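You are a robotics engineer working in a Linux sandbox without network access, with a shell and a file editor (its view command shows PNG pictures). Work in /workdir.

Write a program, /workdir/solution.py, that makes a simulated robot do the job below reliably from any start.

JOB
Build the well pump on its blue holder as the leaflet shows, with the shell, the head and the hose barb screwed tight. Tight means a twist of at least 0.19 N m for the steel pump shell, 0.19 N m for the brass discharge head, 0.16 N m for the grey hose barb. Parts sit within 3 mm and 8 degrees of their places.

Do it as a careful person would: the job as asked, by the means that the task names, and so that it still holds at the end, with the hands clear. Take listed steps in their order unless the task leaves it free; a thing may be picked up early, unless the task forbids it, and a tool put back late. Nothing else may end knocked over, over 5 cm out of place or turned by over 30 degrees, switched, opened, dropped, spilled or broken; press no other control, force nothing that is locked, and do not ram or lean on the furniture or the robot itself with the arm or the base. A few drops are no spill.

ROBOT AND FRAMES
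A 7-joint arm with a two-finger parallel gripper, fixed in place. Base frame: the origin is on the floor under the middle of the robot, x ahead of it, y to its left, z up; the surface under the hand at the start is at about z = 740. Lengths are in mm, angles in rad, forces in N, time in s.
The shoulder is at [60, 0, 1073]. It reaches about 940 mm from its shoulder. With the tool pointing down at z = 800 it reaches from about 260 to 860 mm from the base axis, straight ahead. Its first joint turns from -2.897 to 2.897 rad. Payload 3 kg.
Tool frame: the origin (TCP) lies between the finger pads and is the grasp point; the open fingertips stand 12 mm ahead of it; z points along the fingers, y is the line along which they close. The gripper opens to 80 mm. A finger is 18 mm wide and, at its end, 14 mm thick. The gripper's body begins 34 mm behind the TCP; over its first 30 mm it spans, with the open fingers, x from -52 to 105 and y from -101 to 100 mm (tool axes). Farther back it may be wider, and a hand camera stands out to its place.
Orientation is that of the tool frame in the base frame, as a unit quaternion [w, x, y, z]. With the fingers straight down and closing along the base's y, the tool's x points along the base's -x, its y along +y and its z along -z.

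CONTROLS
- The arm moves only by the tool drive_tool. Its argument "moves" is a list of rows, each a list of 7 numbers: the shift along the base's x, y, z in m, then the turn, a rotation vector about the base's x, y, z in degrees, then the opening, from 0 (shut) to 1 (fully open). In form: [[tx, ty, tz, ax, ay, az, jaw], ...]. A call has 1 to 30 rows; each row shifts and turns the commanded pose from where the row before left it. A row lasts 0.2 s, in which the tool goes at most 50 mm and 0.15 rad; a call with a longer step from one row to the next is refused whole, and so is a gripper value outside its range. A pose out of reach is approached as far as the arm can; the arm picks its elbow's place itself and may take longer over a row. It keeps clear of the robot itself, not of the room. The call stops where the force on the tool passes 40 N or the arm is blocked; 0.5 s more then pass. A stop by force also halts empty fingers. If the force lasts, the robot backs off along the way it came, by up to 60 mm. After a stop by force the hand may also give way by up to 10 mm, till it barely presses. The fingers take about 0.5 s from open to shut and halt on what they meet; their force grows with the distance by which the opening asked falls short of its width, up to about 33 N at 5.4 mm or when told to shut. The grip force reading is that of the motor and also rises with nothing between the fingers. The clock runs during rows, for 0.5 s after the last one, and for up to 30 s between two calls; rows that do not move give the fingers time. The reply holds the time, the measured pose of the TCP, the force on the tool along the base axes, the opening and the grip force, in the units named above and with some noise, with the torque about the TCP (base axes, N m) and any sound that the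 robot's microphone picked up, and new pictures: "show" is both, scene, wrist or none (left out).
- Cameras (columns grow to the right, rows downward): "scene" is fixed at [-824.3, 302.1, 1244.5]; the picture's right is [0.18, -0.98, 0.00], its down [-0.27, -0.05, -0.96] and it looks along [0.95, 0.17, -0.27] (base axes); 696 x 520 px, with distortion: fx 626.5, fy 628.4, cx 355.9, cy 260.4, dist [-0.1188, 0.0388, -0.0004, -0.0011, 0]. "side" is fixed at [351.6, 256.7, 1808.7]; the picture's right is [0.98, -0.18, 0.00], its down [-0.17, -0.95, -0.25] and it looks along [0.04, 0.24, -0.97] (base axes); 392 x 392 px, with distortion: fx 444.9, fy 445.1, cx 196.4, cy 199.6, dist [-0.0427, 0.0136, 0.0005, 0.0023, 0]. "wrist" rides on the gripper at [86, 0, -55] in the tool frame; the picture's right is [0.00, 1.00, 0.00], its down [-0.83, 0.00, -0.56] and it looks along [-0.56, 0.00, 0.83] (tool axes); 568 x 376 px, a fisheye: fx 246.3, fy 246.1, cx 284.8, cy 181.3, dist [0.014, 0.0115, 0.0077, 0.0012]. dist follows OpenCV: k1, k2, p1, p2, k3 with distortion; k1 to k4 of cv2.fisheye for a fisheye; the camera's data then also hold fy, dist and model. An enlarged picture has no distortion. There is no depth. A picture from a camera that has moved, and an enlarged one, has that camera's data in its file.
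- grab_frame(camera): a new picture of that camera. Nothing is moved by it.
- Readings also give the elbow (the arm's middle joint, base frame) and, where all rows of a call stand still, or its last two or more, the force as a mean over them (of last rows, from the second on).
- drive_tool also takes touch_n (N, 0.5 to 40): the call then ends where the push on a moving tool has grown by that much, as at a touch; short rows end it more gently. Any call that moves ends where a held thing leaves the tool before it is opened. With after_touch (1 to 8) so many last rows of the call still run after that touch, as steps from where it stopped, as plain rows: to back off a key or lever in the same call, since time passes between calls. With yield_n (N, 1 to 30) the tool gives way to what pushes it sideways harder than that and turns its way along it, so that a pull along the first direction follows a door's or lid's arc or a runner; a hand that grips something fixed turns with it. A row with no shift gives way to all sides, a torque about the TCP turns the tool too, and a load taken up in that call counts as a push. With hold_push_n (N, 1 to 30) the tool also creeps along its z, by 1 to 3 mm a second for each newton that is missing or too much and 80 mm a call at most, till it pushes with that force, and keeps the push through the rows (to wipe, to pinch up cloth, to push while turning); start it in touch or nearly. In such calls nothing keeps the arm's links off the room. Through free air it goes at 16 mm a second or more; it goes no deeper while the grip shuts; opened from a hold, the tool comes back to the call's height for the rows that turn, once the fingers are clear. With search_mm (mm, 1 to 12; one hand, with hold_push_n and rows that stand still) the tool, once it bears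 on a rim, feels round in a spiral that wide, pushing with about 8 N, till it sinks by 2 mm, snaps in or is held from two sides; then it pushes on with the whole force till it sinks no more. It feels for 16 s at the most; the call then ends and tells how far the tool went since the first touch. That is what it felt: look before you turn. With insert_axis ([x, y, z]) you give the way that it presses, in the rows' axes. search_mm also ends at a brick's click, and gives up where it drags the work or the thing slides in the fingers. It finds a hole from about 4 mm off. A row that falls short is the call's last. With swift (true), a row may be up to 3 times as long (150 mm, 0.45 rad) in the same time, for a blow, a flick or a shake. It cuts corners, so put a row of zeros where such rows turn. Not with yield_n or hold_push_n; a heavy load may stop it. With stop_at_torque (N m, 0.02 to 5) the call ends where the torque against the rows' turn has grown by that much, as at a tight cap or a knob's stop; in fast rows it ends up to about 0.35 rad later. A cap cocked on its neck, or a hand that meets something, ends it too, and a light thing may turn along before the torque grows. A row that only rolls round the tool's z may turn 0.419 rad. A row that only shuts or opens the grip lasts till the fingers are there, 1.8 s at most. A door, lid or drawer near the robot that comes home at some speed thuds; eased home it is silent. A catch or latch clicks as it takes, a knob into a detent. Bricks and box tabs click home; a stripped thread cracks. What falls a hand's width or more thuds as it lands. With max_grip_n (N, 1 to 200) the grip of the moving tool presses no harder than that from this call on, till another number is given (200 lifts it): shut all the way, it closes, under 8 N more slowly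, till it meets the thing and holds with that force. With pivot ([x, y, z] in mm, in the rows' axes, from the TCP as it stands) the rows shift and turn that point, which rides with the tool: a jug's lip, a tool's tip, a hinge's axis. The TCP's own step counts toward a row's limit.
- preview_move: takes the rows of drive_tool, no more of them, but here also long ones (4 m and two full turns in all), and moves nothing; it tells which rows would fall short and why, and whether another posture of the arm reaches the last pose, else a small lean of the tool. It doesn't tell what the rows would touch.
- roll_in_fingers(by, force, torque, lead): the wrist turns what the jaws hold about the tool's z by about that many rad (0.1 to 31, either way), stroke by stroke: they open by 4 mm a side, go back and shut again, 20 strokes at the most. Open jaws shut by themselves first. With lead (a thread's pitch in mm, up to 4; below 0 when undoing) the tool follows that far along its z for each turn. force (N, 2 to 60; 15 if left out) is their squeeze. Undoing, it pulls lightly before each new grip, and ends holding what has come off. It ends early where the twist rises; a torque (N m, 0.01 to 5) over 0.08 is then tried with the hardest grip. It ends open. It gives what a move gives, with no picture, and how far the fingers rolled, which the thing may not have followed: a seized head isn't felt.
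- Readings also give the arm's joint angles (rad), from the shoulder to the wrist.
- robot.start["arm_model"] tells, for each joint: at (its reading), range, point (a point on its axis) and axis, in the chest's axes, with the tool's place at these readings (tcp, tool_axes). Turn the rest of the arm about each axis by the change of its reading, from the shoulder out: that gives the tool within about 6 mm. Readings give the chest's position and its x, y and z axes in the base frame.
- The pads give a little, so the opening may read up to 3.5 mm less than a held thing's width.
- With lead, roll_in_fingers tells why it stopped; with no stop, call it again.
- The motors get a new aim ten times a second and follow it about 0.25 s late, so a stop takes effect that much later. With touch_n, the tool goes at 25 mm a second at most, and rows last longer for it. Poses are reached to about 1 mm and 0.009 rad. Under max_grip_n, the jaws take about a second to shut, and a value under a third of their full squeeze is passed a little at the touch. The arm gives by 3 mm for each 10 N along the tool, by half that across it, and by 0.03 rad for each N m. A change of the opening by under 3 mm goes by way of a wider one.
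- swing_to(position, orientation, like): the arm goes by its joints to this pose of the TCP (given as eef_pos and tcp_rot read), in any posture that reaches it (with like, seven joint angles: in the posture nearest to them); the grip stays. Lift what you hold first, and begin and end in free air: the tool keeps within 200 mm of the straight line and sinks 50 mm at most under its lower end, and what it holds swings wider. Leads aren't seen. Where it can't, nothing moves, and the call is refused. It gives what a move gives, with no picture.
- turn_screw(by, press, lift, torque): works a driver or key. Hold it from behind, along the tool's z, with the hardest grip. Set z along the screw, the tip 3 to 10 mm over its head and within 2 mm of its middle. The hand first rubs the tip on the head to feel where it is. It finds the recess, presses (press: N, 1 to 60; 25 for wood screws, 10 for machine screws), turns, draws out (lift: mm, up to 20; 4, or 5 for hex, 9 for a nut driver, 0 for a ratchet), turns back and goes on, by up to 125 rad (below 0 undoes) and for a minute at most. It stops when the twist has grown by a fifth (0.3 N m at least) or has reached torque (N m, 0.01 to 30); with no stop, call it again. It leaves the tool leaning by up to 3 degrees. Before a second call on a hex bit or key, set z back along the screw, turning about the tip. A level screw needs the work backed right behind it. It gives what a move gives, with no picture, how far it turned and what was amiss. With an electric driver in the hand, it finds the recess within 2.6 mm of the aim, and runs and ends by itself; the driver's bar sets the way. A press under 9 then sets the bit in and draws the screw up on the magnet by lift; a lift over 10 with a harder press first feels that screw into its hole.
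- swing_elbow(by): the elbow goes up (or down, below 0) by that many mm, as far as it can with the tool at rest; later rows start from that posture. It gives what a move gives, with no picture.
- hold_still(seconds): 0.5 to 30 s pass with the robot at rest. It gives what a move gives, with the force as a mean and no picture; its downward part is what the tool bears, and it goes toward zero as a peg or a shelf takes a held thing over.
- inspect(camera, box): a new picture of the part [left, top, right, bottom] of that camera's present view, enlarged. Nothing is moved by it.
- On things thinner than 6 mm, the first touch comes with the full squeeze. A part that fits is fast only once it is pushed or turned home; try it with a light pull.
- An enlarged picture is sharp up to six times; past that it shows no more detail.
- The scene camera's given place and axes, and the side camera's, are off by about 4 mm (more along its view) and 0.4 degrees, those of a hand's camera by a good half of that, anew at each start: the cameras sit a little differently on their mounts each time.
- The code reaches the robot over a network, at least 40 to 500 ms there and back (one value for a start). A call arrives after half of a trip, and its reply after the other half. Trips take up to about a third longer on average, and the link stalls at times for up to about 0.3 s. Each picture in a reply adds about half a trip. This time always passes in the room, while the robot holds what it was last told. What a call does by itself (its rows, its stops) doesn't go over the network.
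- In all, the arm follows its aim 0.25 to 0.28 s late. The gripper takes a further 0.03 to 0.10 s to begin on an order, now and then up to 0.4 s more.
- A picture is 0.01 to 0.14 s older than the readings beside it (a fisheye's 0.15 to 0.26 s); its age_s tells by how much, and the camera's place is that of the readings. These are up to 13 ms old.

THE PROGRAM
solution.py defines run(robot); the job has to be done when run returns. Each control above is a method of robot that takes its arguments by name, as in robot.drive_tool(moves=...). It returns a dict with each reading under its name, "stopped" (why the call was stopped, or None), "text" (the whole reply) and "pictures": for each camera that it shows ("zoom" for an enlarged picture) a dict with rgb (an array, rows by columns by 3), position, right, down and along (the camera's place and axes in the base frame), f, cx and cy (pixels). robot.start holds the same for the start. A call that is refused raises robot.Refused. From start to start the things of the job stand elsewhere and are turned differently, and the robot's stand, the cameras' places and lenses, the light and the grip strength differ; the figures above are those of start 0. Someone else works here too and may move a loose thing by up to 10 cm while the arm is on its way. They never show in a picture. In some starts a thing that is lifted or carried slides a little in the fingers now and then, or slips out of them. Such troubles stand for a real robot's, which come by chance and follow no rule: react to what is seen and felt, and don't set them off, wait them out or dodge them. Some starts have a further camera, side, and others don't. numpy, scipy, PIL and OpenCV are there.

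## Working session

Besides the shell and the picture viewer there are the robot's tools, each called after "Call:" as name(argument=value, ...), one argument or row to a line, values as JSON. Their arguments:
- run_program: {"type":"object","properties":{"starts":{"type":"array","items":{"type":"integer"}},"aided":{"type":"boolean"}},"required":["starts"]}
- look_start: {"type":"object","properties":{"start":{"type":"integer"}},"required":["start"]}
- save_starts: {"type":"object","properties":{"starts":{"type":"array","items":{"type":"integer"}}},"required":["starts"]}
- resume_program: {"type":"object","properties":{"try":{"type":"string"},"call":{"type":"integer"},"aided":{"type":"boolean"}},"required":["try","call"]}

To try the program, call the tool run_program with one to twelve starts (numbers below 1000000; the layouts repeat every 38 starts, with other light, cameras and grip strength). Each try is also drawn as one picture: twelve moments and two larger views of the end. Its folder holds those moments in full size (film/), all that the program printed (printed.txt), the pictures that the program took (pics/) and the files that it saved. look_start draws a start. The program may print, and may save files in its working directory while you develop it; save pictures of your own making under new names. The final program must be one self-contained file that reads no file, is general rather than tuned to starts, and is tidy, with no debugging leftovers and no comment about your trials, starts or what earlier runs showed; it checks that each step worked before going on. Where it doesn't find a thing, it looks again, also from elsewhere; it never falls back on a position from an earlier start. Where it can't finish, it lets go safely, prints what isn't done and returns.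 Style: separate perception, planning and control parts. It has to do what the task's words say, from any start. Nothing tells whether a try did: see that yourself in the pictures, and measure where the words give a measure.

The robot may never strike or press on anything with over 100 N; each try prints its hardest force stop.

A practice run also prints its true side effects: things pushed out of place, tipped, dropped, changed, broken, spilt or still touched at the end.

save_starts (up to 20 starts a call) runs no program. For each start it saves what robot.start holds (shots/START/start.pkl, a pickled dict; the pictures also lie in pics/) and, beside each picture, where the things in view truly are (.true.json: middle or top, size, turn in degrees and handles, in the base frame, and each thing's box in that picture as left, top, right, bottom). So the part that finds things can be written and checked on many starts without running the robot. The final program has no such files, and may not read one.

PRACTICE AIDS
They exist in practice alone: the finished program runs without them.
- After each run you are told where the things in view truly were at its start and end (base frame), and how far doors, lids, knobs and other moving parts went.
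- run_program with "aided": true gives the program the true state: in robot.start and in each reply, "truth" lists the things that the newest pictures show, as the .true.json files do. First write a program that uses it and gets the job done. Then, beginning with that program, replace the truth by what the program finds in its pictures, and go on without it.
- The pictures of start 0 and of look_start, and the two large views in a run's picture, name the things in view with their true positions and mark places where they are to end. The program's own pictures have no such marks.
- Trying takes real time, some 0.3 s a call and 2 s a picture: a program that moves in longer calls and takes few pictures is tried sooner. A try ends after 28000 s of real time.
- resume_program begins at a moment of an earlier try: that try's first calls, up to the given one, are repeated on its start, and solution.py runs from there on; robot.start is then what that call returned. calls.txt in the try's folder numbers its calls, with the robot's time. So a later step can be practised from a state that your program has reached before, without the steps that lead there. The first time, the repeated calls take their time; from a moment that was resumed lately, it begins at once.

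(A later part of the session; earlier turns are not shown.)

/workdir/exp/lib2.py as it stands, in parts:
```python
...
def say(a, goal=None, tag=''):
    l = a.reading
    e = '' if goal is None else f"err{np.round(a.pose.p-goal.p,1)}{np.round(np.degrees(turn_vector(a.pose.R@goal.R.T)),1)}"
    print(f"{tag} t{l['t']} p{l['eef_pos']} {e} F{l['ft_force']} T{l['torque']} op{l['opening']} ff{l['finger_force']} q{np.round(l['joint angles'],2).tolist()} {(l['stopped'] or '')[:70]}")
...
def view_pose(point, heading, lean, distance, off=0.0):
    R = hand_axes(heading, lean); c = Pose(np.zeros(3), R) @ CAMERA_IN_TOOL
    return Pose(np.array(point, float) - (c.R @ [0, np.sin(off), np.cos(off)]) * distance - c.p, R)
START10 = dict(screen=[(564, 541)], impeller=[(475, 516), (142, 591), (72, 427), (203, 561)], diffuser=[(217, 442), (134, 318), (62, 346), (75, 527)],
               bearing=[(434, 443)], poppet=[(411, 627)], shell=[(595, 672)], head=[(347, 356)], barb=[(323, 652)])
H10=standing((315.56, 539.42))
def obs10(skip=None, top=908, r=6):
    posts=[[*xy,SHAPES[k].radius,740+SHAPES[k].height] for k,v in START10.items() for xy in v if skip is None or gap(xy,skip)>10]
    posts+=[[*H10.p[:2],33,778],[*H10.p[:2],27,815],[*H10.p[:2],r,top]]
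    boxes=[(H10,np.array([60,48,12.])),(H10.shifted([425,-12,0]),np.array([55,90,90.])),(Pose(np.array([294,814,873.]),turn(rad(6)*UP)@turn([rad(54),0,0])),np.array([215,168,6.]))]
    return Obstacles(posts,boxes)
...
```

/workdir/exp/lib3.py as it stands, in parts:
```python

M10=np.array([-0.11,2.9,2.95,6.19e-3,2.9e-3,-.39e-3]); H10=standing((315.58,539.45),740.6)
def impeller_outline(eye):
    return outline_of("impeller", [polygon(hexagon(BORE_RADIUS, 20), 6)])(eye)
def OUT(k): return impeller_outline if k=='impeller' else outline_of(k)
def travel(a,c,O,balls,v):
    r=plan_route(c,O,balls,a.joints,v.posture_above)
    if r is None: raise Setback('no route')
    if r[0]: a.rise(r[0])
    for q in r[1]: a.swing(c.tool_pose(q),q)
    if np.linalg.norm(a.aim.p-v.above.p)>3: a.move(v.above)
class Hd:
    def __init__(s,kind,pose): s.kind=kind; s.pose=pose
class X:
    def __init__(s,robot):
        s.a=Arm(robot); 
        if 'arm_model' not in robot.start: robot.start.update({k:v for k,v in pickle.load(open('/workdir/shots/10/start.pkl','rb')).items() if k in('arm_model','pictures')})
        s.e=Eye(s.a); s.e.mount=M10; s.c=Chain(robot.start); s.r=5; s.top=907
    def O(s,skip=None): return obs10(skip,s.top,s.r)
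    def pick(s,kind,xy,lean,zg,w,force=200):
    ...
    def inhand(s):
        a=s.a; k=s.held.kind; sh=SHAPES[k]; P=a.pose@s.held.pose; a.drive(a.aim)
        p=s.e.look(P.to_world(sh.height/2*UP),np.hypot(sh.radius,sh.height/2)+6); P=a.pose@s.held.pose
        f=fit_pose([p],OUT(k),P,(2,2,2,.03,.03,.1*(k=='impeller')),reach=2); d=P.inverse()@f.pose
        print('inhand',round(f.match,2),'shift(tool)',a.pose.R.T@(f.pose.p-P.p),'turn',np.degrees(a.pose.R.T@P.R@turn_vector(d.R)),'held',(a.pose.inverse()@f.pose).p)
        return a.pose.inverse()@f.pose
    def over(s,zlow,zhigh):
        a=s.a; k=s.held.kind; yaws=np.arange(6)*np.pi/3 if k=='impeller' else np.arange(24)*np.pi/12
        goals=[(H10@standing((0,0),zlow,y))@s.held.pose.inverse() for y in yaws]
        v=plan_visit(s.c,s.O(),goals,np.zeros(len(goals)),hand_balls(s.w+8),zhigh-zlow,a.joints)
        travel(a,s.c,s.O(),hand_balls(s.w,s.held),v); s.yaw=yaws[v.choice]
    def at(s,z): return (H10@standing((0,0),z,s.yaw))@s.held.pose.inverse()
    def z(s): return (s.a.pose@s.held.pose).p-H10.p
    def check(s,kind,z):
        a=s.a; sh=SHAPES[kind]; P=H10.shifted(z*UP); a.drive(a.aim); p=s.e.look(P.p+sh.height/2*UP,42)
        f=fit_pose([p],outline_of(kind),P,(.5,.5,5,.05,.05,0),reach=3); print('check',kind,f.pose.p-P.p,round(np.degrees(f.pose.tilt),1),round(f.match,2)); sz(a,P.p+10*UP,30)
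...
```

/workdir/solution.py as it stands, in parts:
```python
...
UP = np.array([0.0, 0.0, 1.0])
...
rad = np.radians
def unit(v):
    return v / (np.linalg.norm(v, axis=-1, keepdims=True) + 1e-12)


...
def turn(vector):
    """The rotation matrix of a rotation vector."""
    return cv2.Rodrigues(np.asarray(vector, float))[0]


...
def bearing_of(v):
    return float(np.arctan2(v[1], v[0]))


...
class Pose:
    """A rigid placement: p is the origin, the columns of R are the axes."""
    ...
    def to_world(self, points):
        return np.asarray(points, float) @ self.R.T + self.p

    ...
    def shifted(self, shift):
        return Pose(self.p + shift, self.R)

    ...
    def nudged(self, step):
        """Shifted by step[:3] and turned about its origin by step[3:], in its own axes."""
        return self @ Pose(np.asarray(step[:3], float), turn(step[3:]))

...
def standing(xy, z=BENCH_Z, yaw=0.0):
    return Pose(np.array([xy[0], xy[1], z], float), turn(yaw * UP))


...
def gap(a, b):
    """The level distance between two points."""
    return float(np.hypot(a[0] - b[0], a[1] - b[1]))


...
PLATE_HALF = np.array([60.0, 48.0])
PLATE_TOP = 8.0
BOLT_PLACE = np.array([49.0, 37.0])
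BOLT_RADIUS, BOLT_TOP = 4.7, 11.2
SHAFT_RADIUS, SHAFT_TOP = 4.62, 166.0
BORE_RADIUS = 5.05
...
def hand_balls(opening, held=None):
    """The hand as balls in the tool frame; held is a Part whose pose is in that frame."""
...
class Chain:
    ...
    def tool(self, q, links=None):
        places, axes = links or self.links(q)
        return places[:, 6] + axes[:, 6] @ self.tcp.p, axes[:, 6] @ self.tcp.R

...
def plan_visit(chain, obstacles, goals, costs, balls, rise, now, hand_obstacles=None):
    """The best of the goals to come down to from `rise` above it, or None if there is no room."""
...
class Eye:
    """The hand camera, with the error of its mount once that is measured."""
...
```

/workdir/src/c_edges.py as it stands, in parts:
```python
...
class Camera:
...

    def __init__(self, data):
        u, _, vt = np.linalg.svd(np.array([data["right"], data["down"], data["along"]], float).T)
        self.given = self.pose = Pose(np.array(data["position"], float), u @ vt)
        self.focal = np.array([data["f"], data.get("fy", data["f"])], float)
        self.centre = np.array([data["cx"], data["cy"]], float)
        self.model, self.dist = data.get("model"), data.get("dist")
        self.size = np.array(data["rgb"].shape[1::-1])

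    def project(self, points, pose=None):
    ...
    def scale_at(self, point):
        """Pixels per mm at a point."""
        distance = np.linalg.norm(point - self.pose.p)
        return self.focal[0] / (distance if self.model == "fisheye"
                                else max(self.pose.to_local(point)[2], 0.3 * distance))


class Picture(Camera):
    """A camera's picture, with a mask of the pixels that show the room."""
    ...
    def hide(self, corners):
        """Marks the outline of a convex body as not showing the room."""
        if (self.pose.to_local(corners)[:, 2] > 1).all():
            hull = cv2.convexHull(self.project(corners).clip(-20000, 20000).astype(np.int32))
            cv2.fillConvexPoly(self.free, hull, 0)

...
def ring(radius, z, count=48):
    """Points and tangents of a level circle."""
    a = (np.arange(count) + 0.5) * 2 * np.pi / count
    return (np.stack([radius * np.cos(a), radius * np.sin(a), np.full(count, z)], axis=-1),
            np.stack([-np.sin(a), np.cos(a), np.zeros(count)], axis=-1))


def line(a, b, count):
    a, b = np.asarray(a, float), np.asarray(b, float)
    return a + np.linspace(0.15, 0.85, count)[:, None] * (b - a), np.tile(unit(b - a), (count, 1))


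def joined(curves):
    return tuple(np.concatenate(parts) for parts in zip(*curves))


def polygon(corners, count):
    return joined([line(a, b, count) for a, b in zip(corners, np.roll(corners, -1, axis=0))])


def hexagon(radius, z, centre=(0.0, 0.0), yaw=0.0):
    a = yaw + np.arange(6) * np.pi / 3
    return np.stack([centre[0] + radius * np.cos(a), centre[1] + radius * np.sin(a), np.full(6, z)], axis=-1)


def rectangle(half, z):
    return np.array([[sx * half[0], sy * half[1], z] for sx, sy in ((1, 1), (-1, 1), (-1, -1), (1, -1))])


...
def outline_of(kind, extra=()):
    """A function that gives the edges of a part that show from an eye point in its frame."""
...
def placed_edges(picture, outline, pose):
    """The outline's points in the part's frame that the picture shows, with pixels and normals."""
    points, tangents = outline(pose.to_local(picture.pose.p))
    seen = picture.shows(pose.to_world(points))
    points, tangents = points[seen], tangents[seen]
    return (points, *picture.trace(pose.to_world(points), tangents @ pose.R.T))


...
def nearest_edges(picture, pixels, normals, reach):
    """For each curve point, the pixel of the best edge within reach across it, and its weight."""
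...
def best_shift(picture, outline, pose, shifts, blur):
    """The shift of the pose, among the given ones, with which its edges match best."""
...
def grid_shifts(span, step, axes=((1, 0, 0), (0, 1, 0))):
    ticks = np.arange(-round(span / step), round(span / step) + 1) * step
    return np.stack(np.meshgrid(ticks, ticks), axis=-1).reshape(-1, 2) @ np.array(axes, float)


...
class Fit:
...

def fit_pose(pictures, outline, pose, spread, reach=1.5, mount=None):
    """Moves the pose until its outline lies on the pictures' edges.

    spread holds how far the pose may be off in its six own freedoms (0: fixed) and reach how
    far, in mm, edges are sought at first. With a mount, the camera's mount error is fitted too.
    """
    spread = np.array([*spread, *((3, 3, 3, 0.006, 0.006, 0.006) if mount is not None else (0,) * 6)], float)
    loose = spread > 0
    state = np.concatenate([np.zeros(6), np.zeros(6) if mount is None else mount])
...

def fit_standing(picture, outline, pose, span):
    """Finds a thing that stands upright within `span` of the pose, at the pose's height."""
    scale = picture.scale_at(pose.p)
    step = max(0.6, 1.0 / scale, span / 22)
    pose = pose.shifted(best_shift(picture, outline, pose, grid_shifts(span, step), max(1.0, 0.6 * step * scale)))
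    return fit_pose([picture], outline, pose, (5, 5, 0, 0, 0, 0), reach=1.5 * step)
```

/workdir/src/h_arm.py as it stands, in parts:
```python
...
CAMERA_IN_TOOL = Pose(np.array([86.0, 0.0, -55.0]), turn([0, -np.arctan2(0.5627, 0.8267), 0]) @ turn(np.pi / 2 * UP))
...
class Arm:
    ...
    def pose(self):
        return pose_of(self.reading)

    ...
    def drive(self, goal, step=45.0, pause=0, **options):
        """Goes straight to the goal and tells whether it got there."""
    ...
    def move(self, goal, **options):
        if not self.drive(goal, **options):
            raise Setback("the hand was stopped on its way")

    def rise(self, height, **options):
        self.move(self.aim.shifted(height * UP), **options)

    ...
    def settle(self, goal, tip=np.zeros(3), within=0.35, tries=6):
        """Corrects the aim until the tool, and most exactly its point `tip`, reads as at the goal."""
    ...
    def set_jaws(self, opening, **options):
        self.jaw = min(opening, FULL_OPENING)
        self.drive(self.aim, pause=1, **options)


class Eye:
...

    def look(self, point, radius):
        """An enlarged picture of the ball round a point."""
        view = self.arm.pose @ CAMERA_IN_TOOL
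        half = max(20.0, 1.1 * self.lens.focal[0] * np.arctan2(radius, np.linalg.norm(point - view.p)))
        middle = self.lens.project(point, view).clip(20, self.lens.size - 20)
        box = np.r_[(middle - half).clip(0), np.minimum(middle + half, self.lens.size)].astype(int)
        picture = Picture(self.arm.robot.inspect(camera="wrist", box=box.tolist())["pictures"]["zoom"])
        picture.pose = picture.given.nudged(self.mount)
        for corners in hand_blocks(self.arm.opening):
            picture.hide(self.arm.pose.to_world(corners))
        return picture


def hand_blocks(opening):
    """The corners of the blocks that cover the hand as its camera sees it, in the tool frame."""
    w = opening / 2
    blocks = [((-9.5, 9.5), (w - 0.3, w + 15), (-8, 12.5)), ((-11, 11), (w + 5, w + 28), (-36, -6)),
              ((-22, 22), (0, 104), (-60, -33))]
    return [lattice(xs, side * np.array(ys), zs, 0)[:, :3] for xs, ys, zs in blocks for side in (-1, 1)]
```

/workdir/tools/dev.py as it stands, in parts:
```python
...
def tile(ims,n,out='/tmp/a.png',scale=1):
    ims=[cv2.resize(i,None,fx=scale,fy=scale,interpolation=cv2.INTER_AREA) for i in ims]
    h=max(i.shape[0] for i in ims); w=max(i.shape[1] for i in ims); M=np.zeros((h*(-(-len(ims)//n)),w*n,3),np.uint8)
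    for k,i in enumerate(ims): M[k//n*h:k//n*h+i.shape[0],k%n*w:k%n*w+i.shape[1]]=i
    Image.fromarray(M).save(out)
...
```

View /tmp/a.png

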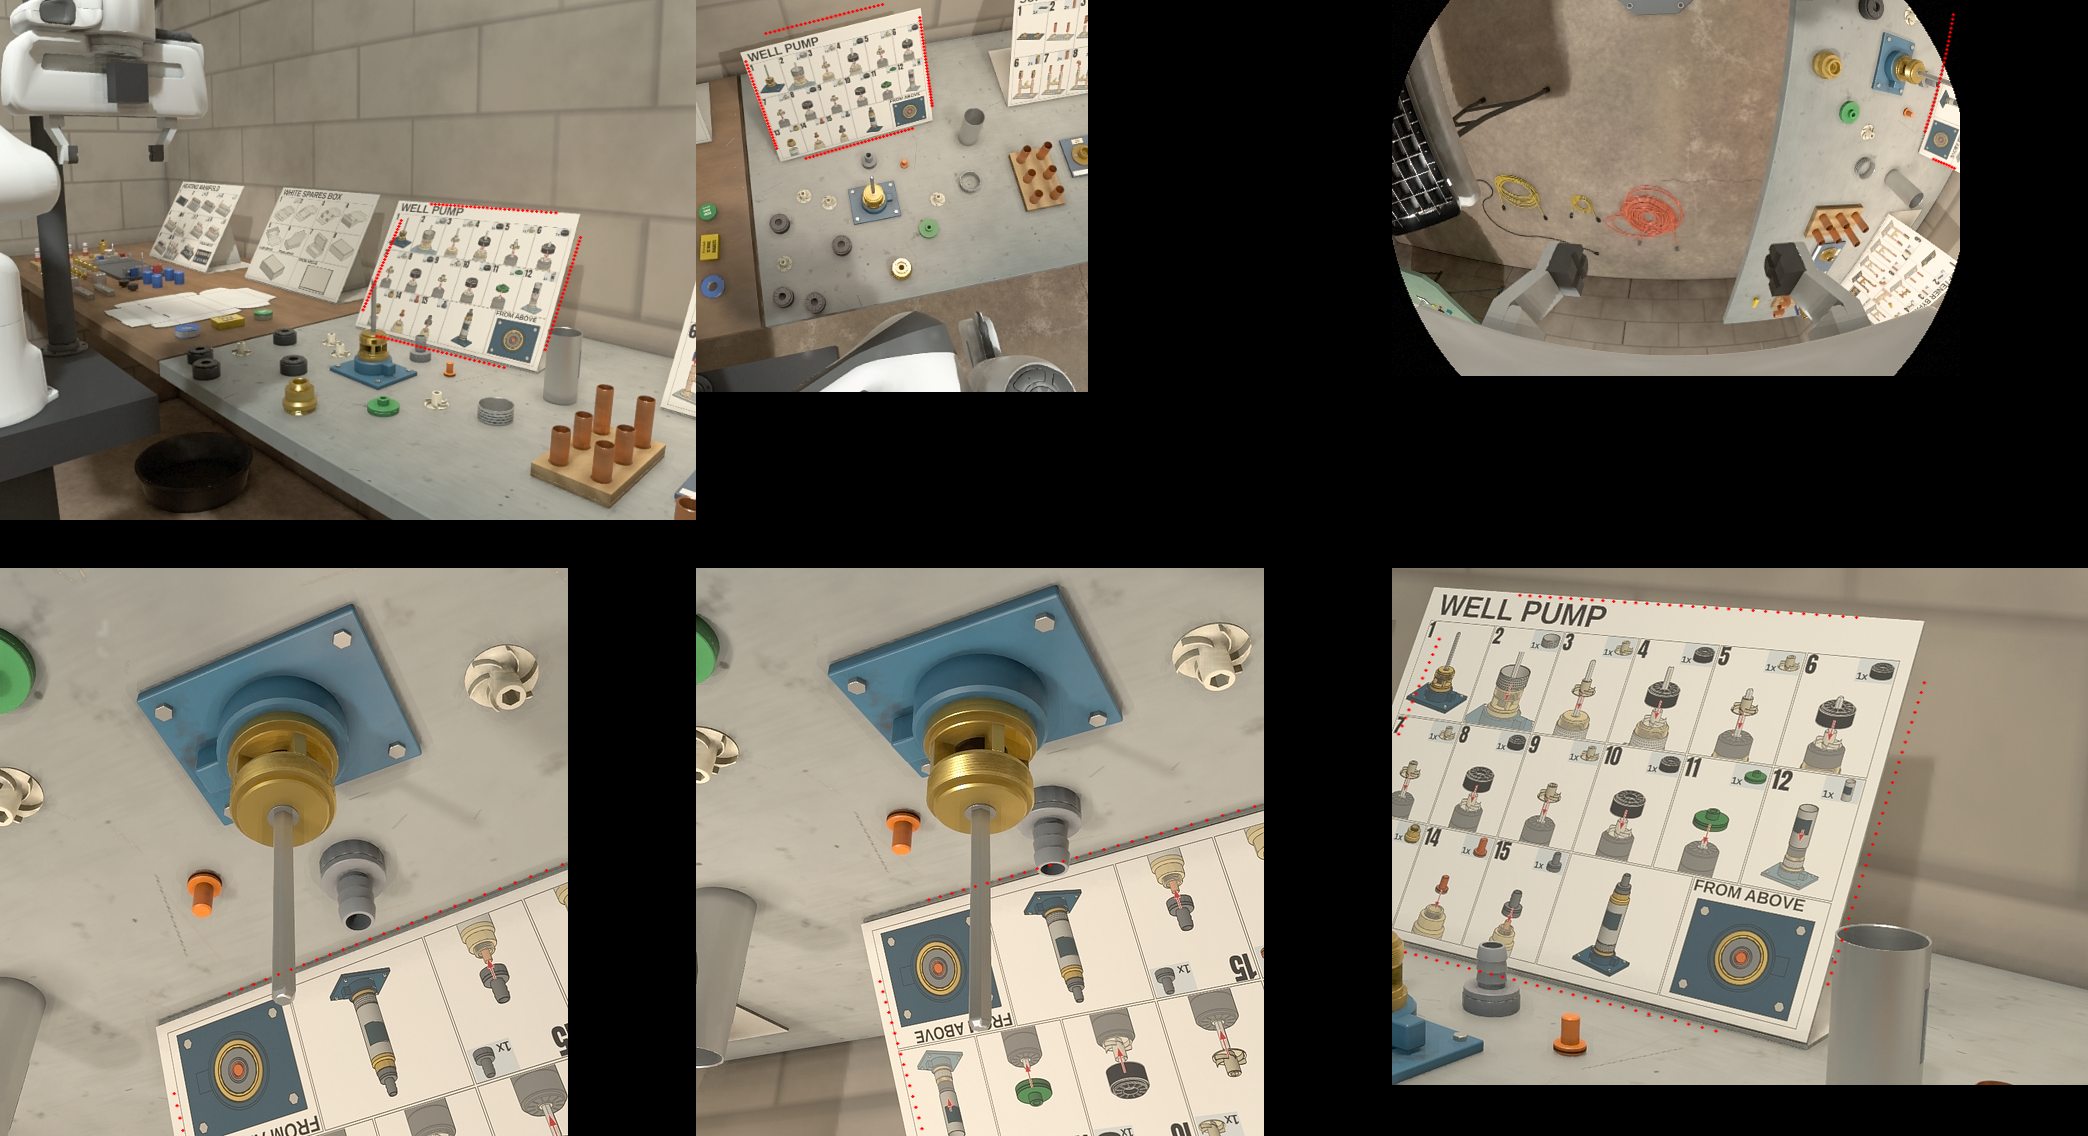

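```bash
cd /workdir && python3 - <<'E'
s=open('src/c_edges.py').read()
i=s.index('def fit_pose'); j=s.index('def fit_standing')
s=s[:i]+'''def fit_pose(pictures, outline, pose, spread, reach=1.5, mount=None, marks=()):
    """Moves the pose until its outline lies on the pictures' edges.

    spread holds how far the pose may be off in its six own freedoms (0: fixed) and reach how
    far, in mm, edges are sought at first. With a mount, the camera's mount error is fitted too,
    helped by marks: (picture, outline, pose) of things whose place is known.
    """
    spread = np.array([*spread, *((3, 3, 3, 0.006, 0.006, 0.006) if mount is not None else (0,) * 6)], float)
    loose = spread > 0
    state = np.concatenate([np.zeros(6), np.zeros(6) if mount is None else mount])
    sightings = [(picture, outline, None) for picture in pictures] + list(marks)

    def offsets(picture, known, points, normals, edges):
        view = picture.pose if mount is None else picture.given.nudged(state[6:])
        pixels = picture.project((known or pose.nudged(state[:6])).to_world(points), view)
        return ((pixels - edges) * normals).sum(axis=1)

    def misfit(values, found):
        state[loose] = values * spread[loose]
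        terms = [values]
        for *sighting, weights, tolerance in found:
            off = offsets(*sighting) / tolerance
            terms.append(weights * off / (1 + off * off) ** 0.375)
        return np.concatenate(terms)

    for share in (1.0, 0.7, 0.45, 0.3, 0.2):
        found = []
        for picture, edges_of, known in sightings:
            if mount is not None:
                picture.pose = picture.given.nudged(state[6:])
            points, pixels, normals = placed_edges(picture, edges_of, known or pose.nudged(state[:6]))
            span = max(2.0, share * reach * picture.scale_at((known or pose).p))
            if len(points):
                found.append((picture, known, points, normals,
                              *nearest_edges(picture, pixels, normals, span), span / 2.5))
        if not found:
            return Fit(pose, 0.0, 0, mount)
        if loose.any():
            misfit(least_squares(misfit, state[loose] / spread[loose], args=(found,), max_nfev=12).x, found)
    hits = np.concatenate([weights * (np.abs(offsets(*sighting)) < max(1.0, 0.2 * sighting[0].scale_at(pose.p)))
                           for *sighting, weights, _ in found])
    return Fit(pose.nudged(state[:6]), float(hits.mean()), len(hits), None if mount is None else state[6:].copy())


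'''+s[j:]
s=s.replace('''    def __init__(self, data):
        u, _, vt = np.linalg.svd(np.array([data["right"], data["down"], data["along"]], float).T)
        self.given = self.pose = Pose(np.array(data["position"], float), u @ vt)
''','''    def __init__(self, data, pose=None):
        u, _, vt = np.linalg.svd(np.array([data["right"], data["down"], data["along"]], float).T)
        self.given = self.pose = pose or Pose(np.array(data["position"], float), u @ vt)
''').replace('''    def __init__(self, data):
        super().__init__(data)
''','''    def __init__(self, data, pose=None):
        super().__init__(data, pose)
''').replace('''def line(a, b, count):
    a, b = np.asarray(a, float), np.asarray(b, float)
    return a + np.linspace(0.15, 0.85, count)[:, None] * (b - a), np.tile(unit(b - a), (count, 1))
''','''def line(a, b, count):
    a, b = np.asarray(a, float), np.asarray(b, float)
    return a + np.linspace(0, 1, count + 2)[1:-1, None] * (b - a), np.tile(unit(b - a), (count, 1))
''')
open('src/c_edges.py','w').write(s)
s=open('src/h_arm.py').read()
i=s.index('    def look('); j=s.index('def hand_blocks')
s=s[:i]+'''    def look(self, point, radius, mask_hand=True):
        """An enlarged picture of the ball round a point."""
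        view = self.arm.pose @ CAMERA_IN_TOOL
        half = max(20.0, 1.1 * self.lens.focal[0] * np.arctan2(radius, np.linalg.norm(point - view.p)))
        middle = self.lens.project(point, view).clip(20, self.lens.size - 20)
        box = np.r_[(middle - half).clip(0), np.minimum(middle + half, self.lens.size)].astype(int)
        picture = Picture(self.arm.robot.inspect(camera="wrist", box=box.tolist())["pictures"]["zoom"], view)
        picture.pose = view.nudged(self.mount)
        for corners in hand_blocks(self.arm.opening) if mask_hand else ():
            picture.hide(self.arm.pose.to_world(corners))
        return picture


'''+s[j:]
open('src/h_arm.py','w').write(s)
E
cat > src/d_things.py <<'E'


# =============================================================================
# Perception: the holder, the leaflet and the hand
# =============================================================================

def holder_outline(eye):
    bolt_points, bolt_tangents = ring(BOLT_RADIUS, BOLT_TOP - 0.5, 8)
    return outline_of("holder", [
        polygon(rectangle(PLATE_HALF, PLATE_TOP), 14),
        *((bolt_points + place, bolt_tangents) for place in rectangle(BOLT_PLACE, 0)),
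        *(line(corner + 76 * UP, corner + SHAFT_TOP * UP, 10) for corner in hexagon(SHAFT_RADIUS, 0))])(eye)


def impeller_outline(eye):
    return outline_of("impeller", [polygon(hexagon(BORE_RADIUS, 20), 5)])(eye)


def fingertip_outline(opening):
    """The crisp edges of the two finger pads, in the tool frame."""
    edges = [((5, 1.5, 12.3), (5, 9, 12.3)), ((-9, 0.5, -5.7), (-9, 8, -5.7)), ((9, 9.1, -6), (9, 9.1, 9))]
    curves = joined([line(*(np.add(ends, [0, opening / 2, 0]) * [1, side, 1]), 16)
                     for ends in edges for side in (-1, 1)])
    return lambda eye: curves


def fingertip_mount(picture, tool, opening):
    """The shift of the camera on its mount with which the fingertips show where they are."""
    outline = fingertip_outline(opening)
    shifts = np.concatenate([grid_shifts(5, 0.5, picture.given.R.T[:2]) + depth * picture.given.R[:, 2]
                             for depth in range(-6, 7, 2)])
    seen = fit_pose([picture], outline, tool.shifted(best_shift(picture, outline, tool, shifts, 2.0)),
                    (3, 3, 3, 0, 0, 0))
    return np.r_[(tool.p - seen.pose.p) @ picture.given.R, 0, 0, 0], seen.match
E
python3 - <<'E'
s=open('/workdir/exp/lib3.py').read()
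s=s.replace('''def impeller_outline(eye):
    return outline_of("impeller", [polygon(hexagon(BORE_RADIUS, 20), 6)])(eye)
''','').replace("H10=standing((315.58,539.45),740.6)","H10=standing((315.1,538.1),740.85)")
s=s.replace("740.6","H10.p[2]")
s=s.replace("    def O(s,skip=None)",'''    def calibrate(s):
        global H10
        a=s.a; e=s.e; e.mount=np.zeros(6); p=H10.p+70*UP; out=bearing_of(p-[60,0,0]); pics=[]; B=hand_balls(50); a.set_jaws(50)
        for hd,lean in [(110,0),(60,30),(300,30),(250,0)]:
            goals=[view_pose(p,out+rad(hd+dh),rad(lean),300,rad(-5)) for dh in (0,-15,15,-30,30)]
            v=plan_visit(s.c,s.O(),goals,np.arange(5)*.3,B,0,a.joints); travel(a,s.c,s.O(),B,v); a.drive(a.aim)
            pics.append(e.look(p,105)); print(a.reading['tcp_rot'])
        tip=e.look(a.pose.p,45,False); m,q=fingertip_mount(tip,a.pose,a.opening); print('tips',m,q)
        f=fit_pose(pics,holder_outline,H10,(3,3,2,0,0,.05),reach=4,mount=m,marks=[(tip,fingertip_outline(a.opening),a.pose)])
        f=fit_pose(pics,holder_outline,f.pose,(3,3,2,0,0,.05),reach=1,mount=f.mount,marks=[(tip,fingertip_outline(a.opening),a.pose)])
        print('holder',f.pose.p,f.pose.yaw,f.match,f.mount*[1,1,1,1e3,1e3,1e3],[(fit_pose([p],holder_outline,f.pose,(2,2,0,0,0,0)).pose.p-f.pose.p)[:2] for p in pics]); H10=f.pose; e.mount=f.mount
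    def O(s,skip=None)''')
s=s.replace("v=plan_visit(s.c,s.O(),goals,np.zeros(len(goals)),hand_balls(s.w+8),zhigh-zlow,a.joints)","O=s.O(); O.posts=np.array([p for p in O.posts if gap(p,H10.p)>10 or p[2]<8]); v=plan_visit(s.c,s.O(),goals,np.zeros(len(goals)),hand_balls(s.w+8),zhigh-zlow,a.joints,O)")
open('/workdir/exp/lib3.py','w').write(s)
s=open('/workdir/exp/lib2.py').read()
s=s.replace("Pose(np.array([294,814,873.]),turn(rad(6)*UP)@turn([rad(54),0,0])),np.array([215,168,6.])","Pose(np.array([296,792,876.]),turn(rad(6)*UP)@turn([rad(60),0,0])),np.array([215,152,6.])")
open('/workdir/exp/lib2.py','w').write(s)
E
cat > exp/run1.py <<'E'
def run(robot):
    x=X(robot); a=x.a; x.calibrate()
    def put(kind,gate,low,seat,use=True):
        x.over(low,174); h=x.inhand()
        if use: x.held.pose=h
        if gate<160: a.move(x.at(gate+3))
        a.settle(x.at(gate),tip=x.held.pose.p); x.e.look((a.pose@x.held.pose).p,40)
        a.drive(x.at(low),step=3,touch_n=10); say(a,None,'down'); print('z',x.z())
        a.set_jaws(x.w+8); a.rise(174-low); x.check(kind,seat)
    x.pick('screen',START10['screen'][0],43,18,52,20); put('screen',73,61,38)
    for n in range(4):
        x.pick('impeller',START10['impeller'][0],0,21,15,20); put('impeller',168,max(116,75+20*n),75+20*n)
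        xy=START10['diffuser'][0]
        x.pick('diffuser',xy,43 if n<2 else 0,17.5 if n<2 else 24,47,20); put('diffuser',79+20*n,69+20*n+(4 if n==2 else 0),70+20*n)
    x.pick('bearing',START10['bearing'][0],0,24,18,20); put('bearing',168,149,150)
E
cat src/*.py exp/lib2.py exp/lib3.py exp/run1.py > solution.py
```

```text
(no output)
```

Call:
run_program(
  starts=[10],
)

```text
start 10: the program crashed; ended at 51 s after 47 calls; force stops 0; side effects: wp impeller1 is still touched; picture: runs/011_start10/film.png
truly, at the start (base frame, mm): intake screen middle [564.0, 541.0, 751.0], turned -106.0 degrees; cream impeller middle [142.0, 591.0, 750.0], turned 176.0 degrees; black diffuser middle [62.0, 346.0, 752.0], turned 171.0 degrees; cream impeller middle [475.0, 516.0, 750.0], turned 20.0 degrees; black diffuser middle [134.0, 318.0, 752.0], turned 179.0 degrees; cream impeller middle [72.0, 427.0, 750.0], turned -60.0 degrees; black diffuser middle [75.0, 527.0, 752.0], turned 45.0 degrees; cream impeller middle [203.0, 561.0, 750.0], turned 72.0 degrees; black diffuser middle [217.0, 442.0, 752.0], turned -87.0 degrees; green top bearing middle [434.0, 443.0, 750.0], turned -3.0 degrees; orange check poppet middle [411.0, 627.0, 752.0], turned 16.0 degrees; steel pump shell middle [595.0, 672.0, 794.0], turned 157.0 degrees; brass discharge head middle [347.0, 356.0, 762.0], turned -176.0 degrees; grey hose barb middle [323.0, 652.0, 762.0], turned -142.0 degrees
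truly, at the end (base frame, mm): intake screen middle [315.0, 538.0, 789.0], turned -96.0 degrees; cream impeller middle [142.0, 591.0, 750.0], turned 176.0 degrees; black diffuser middle [62.0, 346.0, 752.0], turned 171.0 degrees; cream impeller middle [475.0, 516.0, 795.0], turned 20.0 degrees; black diffuser middle [134.0, 318.0, 752.0], turned 179.0 degrees; cream impeller middle [72.0, 427.0, 750.0], turned -60.0 degrees; black diffuser middle [75.0, 527.0, 752.0], turned 45.0 degrees; cream impeller middle [203.0, 561.0, 750.0], turned 72.0 degrees; black diffuser middle [217.0, 442.0, 752.0], turned -87.0 degrees; green top bearing middle [434.0, 443.0, 750.0], turned -3.0 degrees; orange check poppet middle [411.0, 627.0, 752.0], turned 16.0 degrees; steel pump shell middle [595.0, 672.0, 794.0], turned 157.0 degrees; brass discharge head middle [347.0, 356.0, 762.0], turned -176.0 degrees; grey hose barb middle [323.0, 652.0, 762.0], turned -142.0 degrees; short copper riser middle [708.0, 518.0, 772.0], turned 0.0 degrees; long copper riser middle [708.0, 574.0, 782.0], turned 0.0 degrees
[-0.001, 0.046, 0.999, 0.0]
[-0.229, 0.45, 0.855, 0.121]
[-0.011, 0.965, 0.041, 0.258]
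[0.0, 0.923, -0.385, 0.0]
tips [0.25 2.41 3.5  0.   0.   0.  ] 0.9779964333459233
holder [315.01 538.26 739.51] -0.001439905348027623 0.8082645448312671 [0.03 3.05 3.18 6.97 2.52 0.99] [array([-0.14,  0.19]), array([-0.03, -0.26]), array([0.12, 0.  ]), array([-0.12,  0.07])]
screen seen [563.15 542.21 739.51] -15 0.42 heading 345
gripped t26.0 p[562.9, 542.0, 756.9] err[-0.3 -0.2 -0.6][ 0.2 -0.1 -0.1] F[0.0, 1.2, 0.5] T[-0.01, -0.03, 0.01] op52.9 ff19.1 q[0.87, 1.0, 0.06, 1.43, -1.21, 0.79, -1.04] 
inhand 0.71 shift(tool) [ 1.95  0.01 -1.17] turn [0.45 1.72 0.41] held [-9.78  0.09 11.66]
down t35.9 p[314.2, 538.4, 815.6]  F[-2.8, -4.3, 1.3] T[-0.1, 0.01, 0.0] op52.9 ff18.3 q[1.17, 0.55, 0.08, 2.05, -1.29, 0.75, -0.83] 
z [-0.46 -0.11 60.87]
check screen [-0.42 -0.31  3.71] 1.0 0.48
impeller seen [474.29 517.17 739.51] -40 0.63 heading 300
gripped t50.4 p[473.5, 518.1, 760.5] err[-0.8  0.9 -0. ][-0.1 -0.1 -0. ] F[0.3, -0.8, -0.2] T[0.0, 0.0, -0.01] op14.6 ff18.1 q[0.58, 0.85, 0.34, 1.7, -0.43, 0.66, -0.94] 
Traceback (most recent call last):
  File "solution.py", line 919, in run
    x.pick('impeller',START10['impeller'][0],0,21,15,20); put('impeller',168,max(116,75+20*n),75+20*n)
                                                          ~~~^^^^^^^^^^^^^^^^^^^^^^^^^^^^^^^^^^^^^^^^^
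  File "solution.py", line 911, in put
    x.over(low,174); h=x.inhand()
    ~~~~~~^^^^^^^^^
  File "solution.py", line 901, in over
    travel(a,s.c,s.O(),hand_balls(s.w,s.held),v); s.yaw=yaws[v.choice]
    ~~~~~~^^^^^^^^^^^^^^^^^^^^^^^^^^^^^^^^^^^^^^
  File "solution.py", line 853, in travel
    r=plan_route(c,O,balls,a.joints,v.posture_above)
                                    ^^^^^^^^^^^^^^^
AttributeError: 'NoneType' object has no attribute 'posture_above'
```

```bash
cd /workdir && python3 - <<'E'
s=open('/workdir/exp/lib3.py').read()
s=s.replace("H10=f.pose; e.mount=f.mount","H10=f.pose; e.mount=f.mount; s.top=H10.p[2]+166")
s+='''
_look=Eye.look; LOG=[]
def look(self,point,radius,mask_hand=True):
    p=_look(self,point,radius,mask_hand); LOG.append({k:v for k,v in self.arm.reading.items() if k!='pictures'}); pickle.dump(LOG,open('looks.pkl','wb')); return p
Eye.look=look
'''
open('/workdir/exp/lib3.py','w').write(s)
E
sed -i 's/max(116,75+20\*n)/max(118,75+20*n)/; s/69+20\*n+(4 if n==2 else 0)/69+20*n+(6 if n==2 else 0)/' exp/run1.py; cat src/*.py exp/lib2.py exp/lib3.py exp/run1.py > solution.py
```

```text
(no output)
```

Call:
run_program(
  starts=[10],
)

```text
start 10: the program ran to its end; ended at 270 s after 283 calls; force stops 0; side effects: none; picture: runs/012_start10/film.png
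truly, at the start (base frame, mm): intake screen middle [564.0, 541.0, 751.0], turned -106.0 degrees; cream impeller middle [142.0, 591.0, 750.0], turned 176.0 degrees; black diffuser middle [62.0, 346.0, 752.0], turned 171.0 degrees; cream impeller middle [475.0, 516.0, 750.0], turned 20.0 degrees; black diffuser middle [134.0, 318.0, 752.0], turned 179.0 degrees; cream impeller middle [72.0, 427.0, 750.0], turned -60.0 degrees; black diffuser middle [75.0, 527.0, 752.0], turned 45.0 degrees; cream impeller middle [203.0, 561.0, 750.0], turned 72.0 degrees; black diffuser middle [217.0, 442.0, 752.0], turned -87.0 degrees; green top bearing middle [434.0, 443.0, 750.0], turned -3.0 degrees; orange check poppet middle [411.0, 627.0, 752.0], turned 16.0 degrees; steel pump shell middle [595.0, 672.0, 794.0], turned 157.0 degrees; brass discharge head middle [347.0, 356.0, 762.0], turned -176.0 degrees; grey hose barb middle [323.0, 652.0, 762.0], turned -142.0 degrees
truly, at the end (base frame, mm): intake screen middle [315.0, 538.0, 789.0], turned -98.0 degrees; cream impeller middle [315.0, 538.0, 845.0], turned 180.0 degrees; black diffuser middle [315.0, 538.0, 862.0], turned 140.0 degrees; cream impeller middle [315.0, 538.0, 825.0], turned 0.0 degrees; black diffuser middle [315.0, 538.0, 842.0], turned -136.0 degrees; cream impeller middle [315.0, 538.0, 865.0], turned -60.0 degrees; black diffuser middle [315.0, 538.0, 882.0], turned 14.0 degrees; cream impeller middle [315.0, 538.0, 885.0], turned 59.0 degrees; black diffuser middle [315.0, 538.0, 822.0], turned -73.0 degrees; green top bearing middle [315.0, 538.0, 900.0], turned 12.0 degrees; orange check poppet middle [411.0, 627.0, 752.0], turned 16.0 degrees; steel pump shell middle [595.0, 672.0, 794.0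], turned 157.0 degrees; brass discharge head middle [347.0, 356.0, 762.0], turned -176.0 degrees; grey hose barb middle [323.0, 652.0, 762.0], turned -142.0 degrees; well pump leaflet middle [294.0, 814.0, 873.0], turned 6.0 degrees; long copper riser middle [708.0, 574.0, 782.0], turned 0.0 degrees
urn [ 0.15  1.58 -1.14] held [ 0.06  0.01 21.23]
down t169.4 p[314.4, 538.5, 879.6]  F[-0.2, -0.5, -1.1] T[0.02, 0.03, 0.02] op14.6 ff16.1 q[1.1, 0.4, 0.03, 2.06, 0.02, 0.67, -1.25] 
z [ -0.88   0.92 118.26]
check impeller [ 0.44 -0.31  2.02] 0.6 0.67
diffuser seen [ 61.9  345.48 740.11] -15 0.62 heading 345
gripped t181.3 p[61.8, 345.7, 764.3] err[-0.1  0.2  0.2][ 0.   0.1 -0.2] F[0.3, -0.7, 0.4] T[-0.05, 0.0, -0.03] op47.1 ff16.3 q[1.52, 0.28, 0.02, 2.84, -0.11, 0.02, -1.23] 
inhand 0.78 shift(tool) [ 0.39  0.1  -0.26] turn [-0.14 -0.47  0.  ] held [ 0.59  0.1  23.93]
down t194.0 p[314.3, 539.5, 879.2]  F[0.3, 0.5, 0.1] T[0.0, -0.02, -0.01] op47.1 ff16.6 q[1.14, 0.41, -0.01, 2.05, -0.0, 0.69, -1.22] 
z [ -0.21   1.02 115.16]
check diffuser [ 0.7  -0.6   0.63] 0.3 0.6
impeller seen [202.65 561.31 740.11] -49 0.72 heading 315
gripped t207.5 p[202.9, 561.9, 761.0] err[ 0.3  0.6 -0.1][-0.1 -0.2 -0. ] F[-0.3, 0.2, 0.2] T[0.02, 0.0, -0.01] op13.2 ff18.4 q[1.29, 0.63, 0.03, 2.07, -0.05, 0.44, -1.0] 
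inhand 0.84 shift(tool) [-0.42 -0.05  0.36] turn [ 0.22  1.17 -3.42] held [-0.26 -0.02 21.25]
down t221.6 p[314.9, 538.1, 896.5]  F[-3.2, 3.9, 1.4] T[0.03, 0.01, 0.02] op13.2 ff17.9 q[1.12, 0.37, 0.0, 2.05, 0.02, 0.71, -0.99] 
z [ -0.41   0.71 135.14]
check impeller [-0.06 -0.03  0.41] 1.8 0.67
diffuser seen [ 74.53 526.94 740.11] -30 0.71 heading 330
gripped t233.8 p[74.6, 527.5, 764.1] err[ 0.1  0.6 -0. ][-0.1 -0.2 -0. ] F[0.2, 0.6, 0.5] T[0.01, 0.02, 0.06] op47.0 ff18.8 q[1.55, 0.53, -0.0, 2.26, -0.0, 0.35, -1.07] 
inhand 0.74 shift(tool) [ 0.36  0.1  -0.43] turn [-0.18 -0.21 -0.  ] held [ 0.48  0.12 23.56]
down t246.7 p[314.5, 538.5, 894.1]  F[0.2, 0.2, 0.4] T[-0.03, -0.01, 0.01] op47.0 ff18.2 q[1.12, 0.38, 0.01, 2.05, -0.01, 0.72, -0.95] stopped in row 4: the force on the tool changed by as much as was aske
z [ -0.25  -0.02 130.43]
check diffuser [-0.18 -0.32  0.56] 0.4 0.77
bearing seen [433.69 443.61 740.11] -75 0.67 heading 285
gripped t259.3 p[434.1, 443.4, 763.7] err[ 0.4 -0.2 -0.4][ 0.2  0.  -0. ] F[-0.4, -0.5, 0.0] T[0.01, 0.03, -0.01] op17.2 ff16.9 q[0.88, 0.62, -0.01, 2.07, 0.02, 0.45, -0.98] 
inhand 0.82 shift(tool) [ 0.18  0.01 -0.5 ] turn [-0.13 -0.54  0.  ] held [-0.06  0.02 23.08]
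down t267.4 p[315.2, 538.3, 913.4]  F[-0.3, -0.6, 0.8] T[0.0, 0.01, 0.0] op17.2 ff17.0 q[1.1, 0.34, 0.02, 2.04, -0.02, 0.76, -0.95] stopped in row 7: the force on the tool changed by as much as was aske
z [  0.35   0.25 150.2 ]
check bearing [ 0.38 -0.03  0.39] 0.2 0.79
```

```bash
cd /workdir; ls; ls src exp tools runs; wc -l src/*.py exp/*.py tools/*.py
```

```text
exp
pics
runs
shots
solution.py
src
start0
tools
exp:
lib0.py
lib1.py
lib2.py
lib3.py
run1.py

runs:
002_start10
004_start10
005_start10
006_start10
007_start10
008_start10
009_start10
010_start10
011_start10
012_start10

src:
a_geometry.py
b_kit.py
c_edges.py
d_things.py
f_reach.py
h_arm.py

tools:
cal10.py
cam.py
dev.py
holders.pkl
mont.py
truth.py
   99 src/a_geometry.py
   61 src/b_kit.py
  250 src/c_edges.py
   34 src/d_things.py
  251 src/f_reach.py
  124 src/h_arm.py
  111 exp/lib0.py
   73 exp/lib1.py
   29 exp/lib2.py
   64 exp/lib3.py
   15 exp/run1.py
   59 tools/cal10.py
   33 tools/cam.py
   21 tools/dev.py
   13 tools/mont.py
   12 tools/truth.py
 1249 total
```

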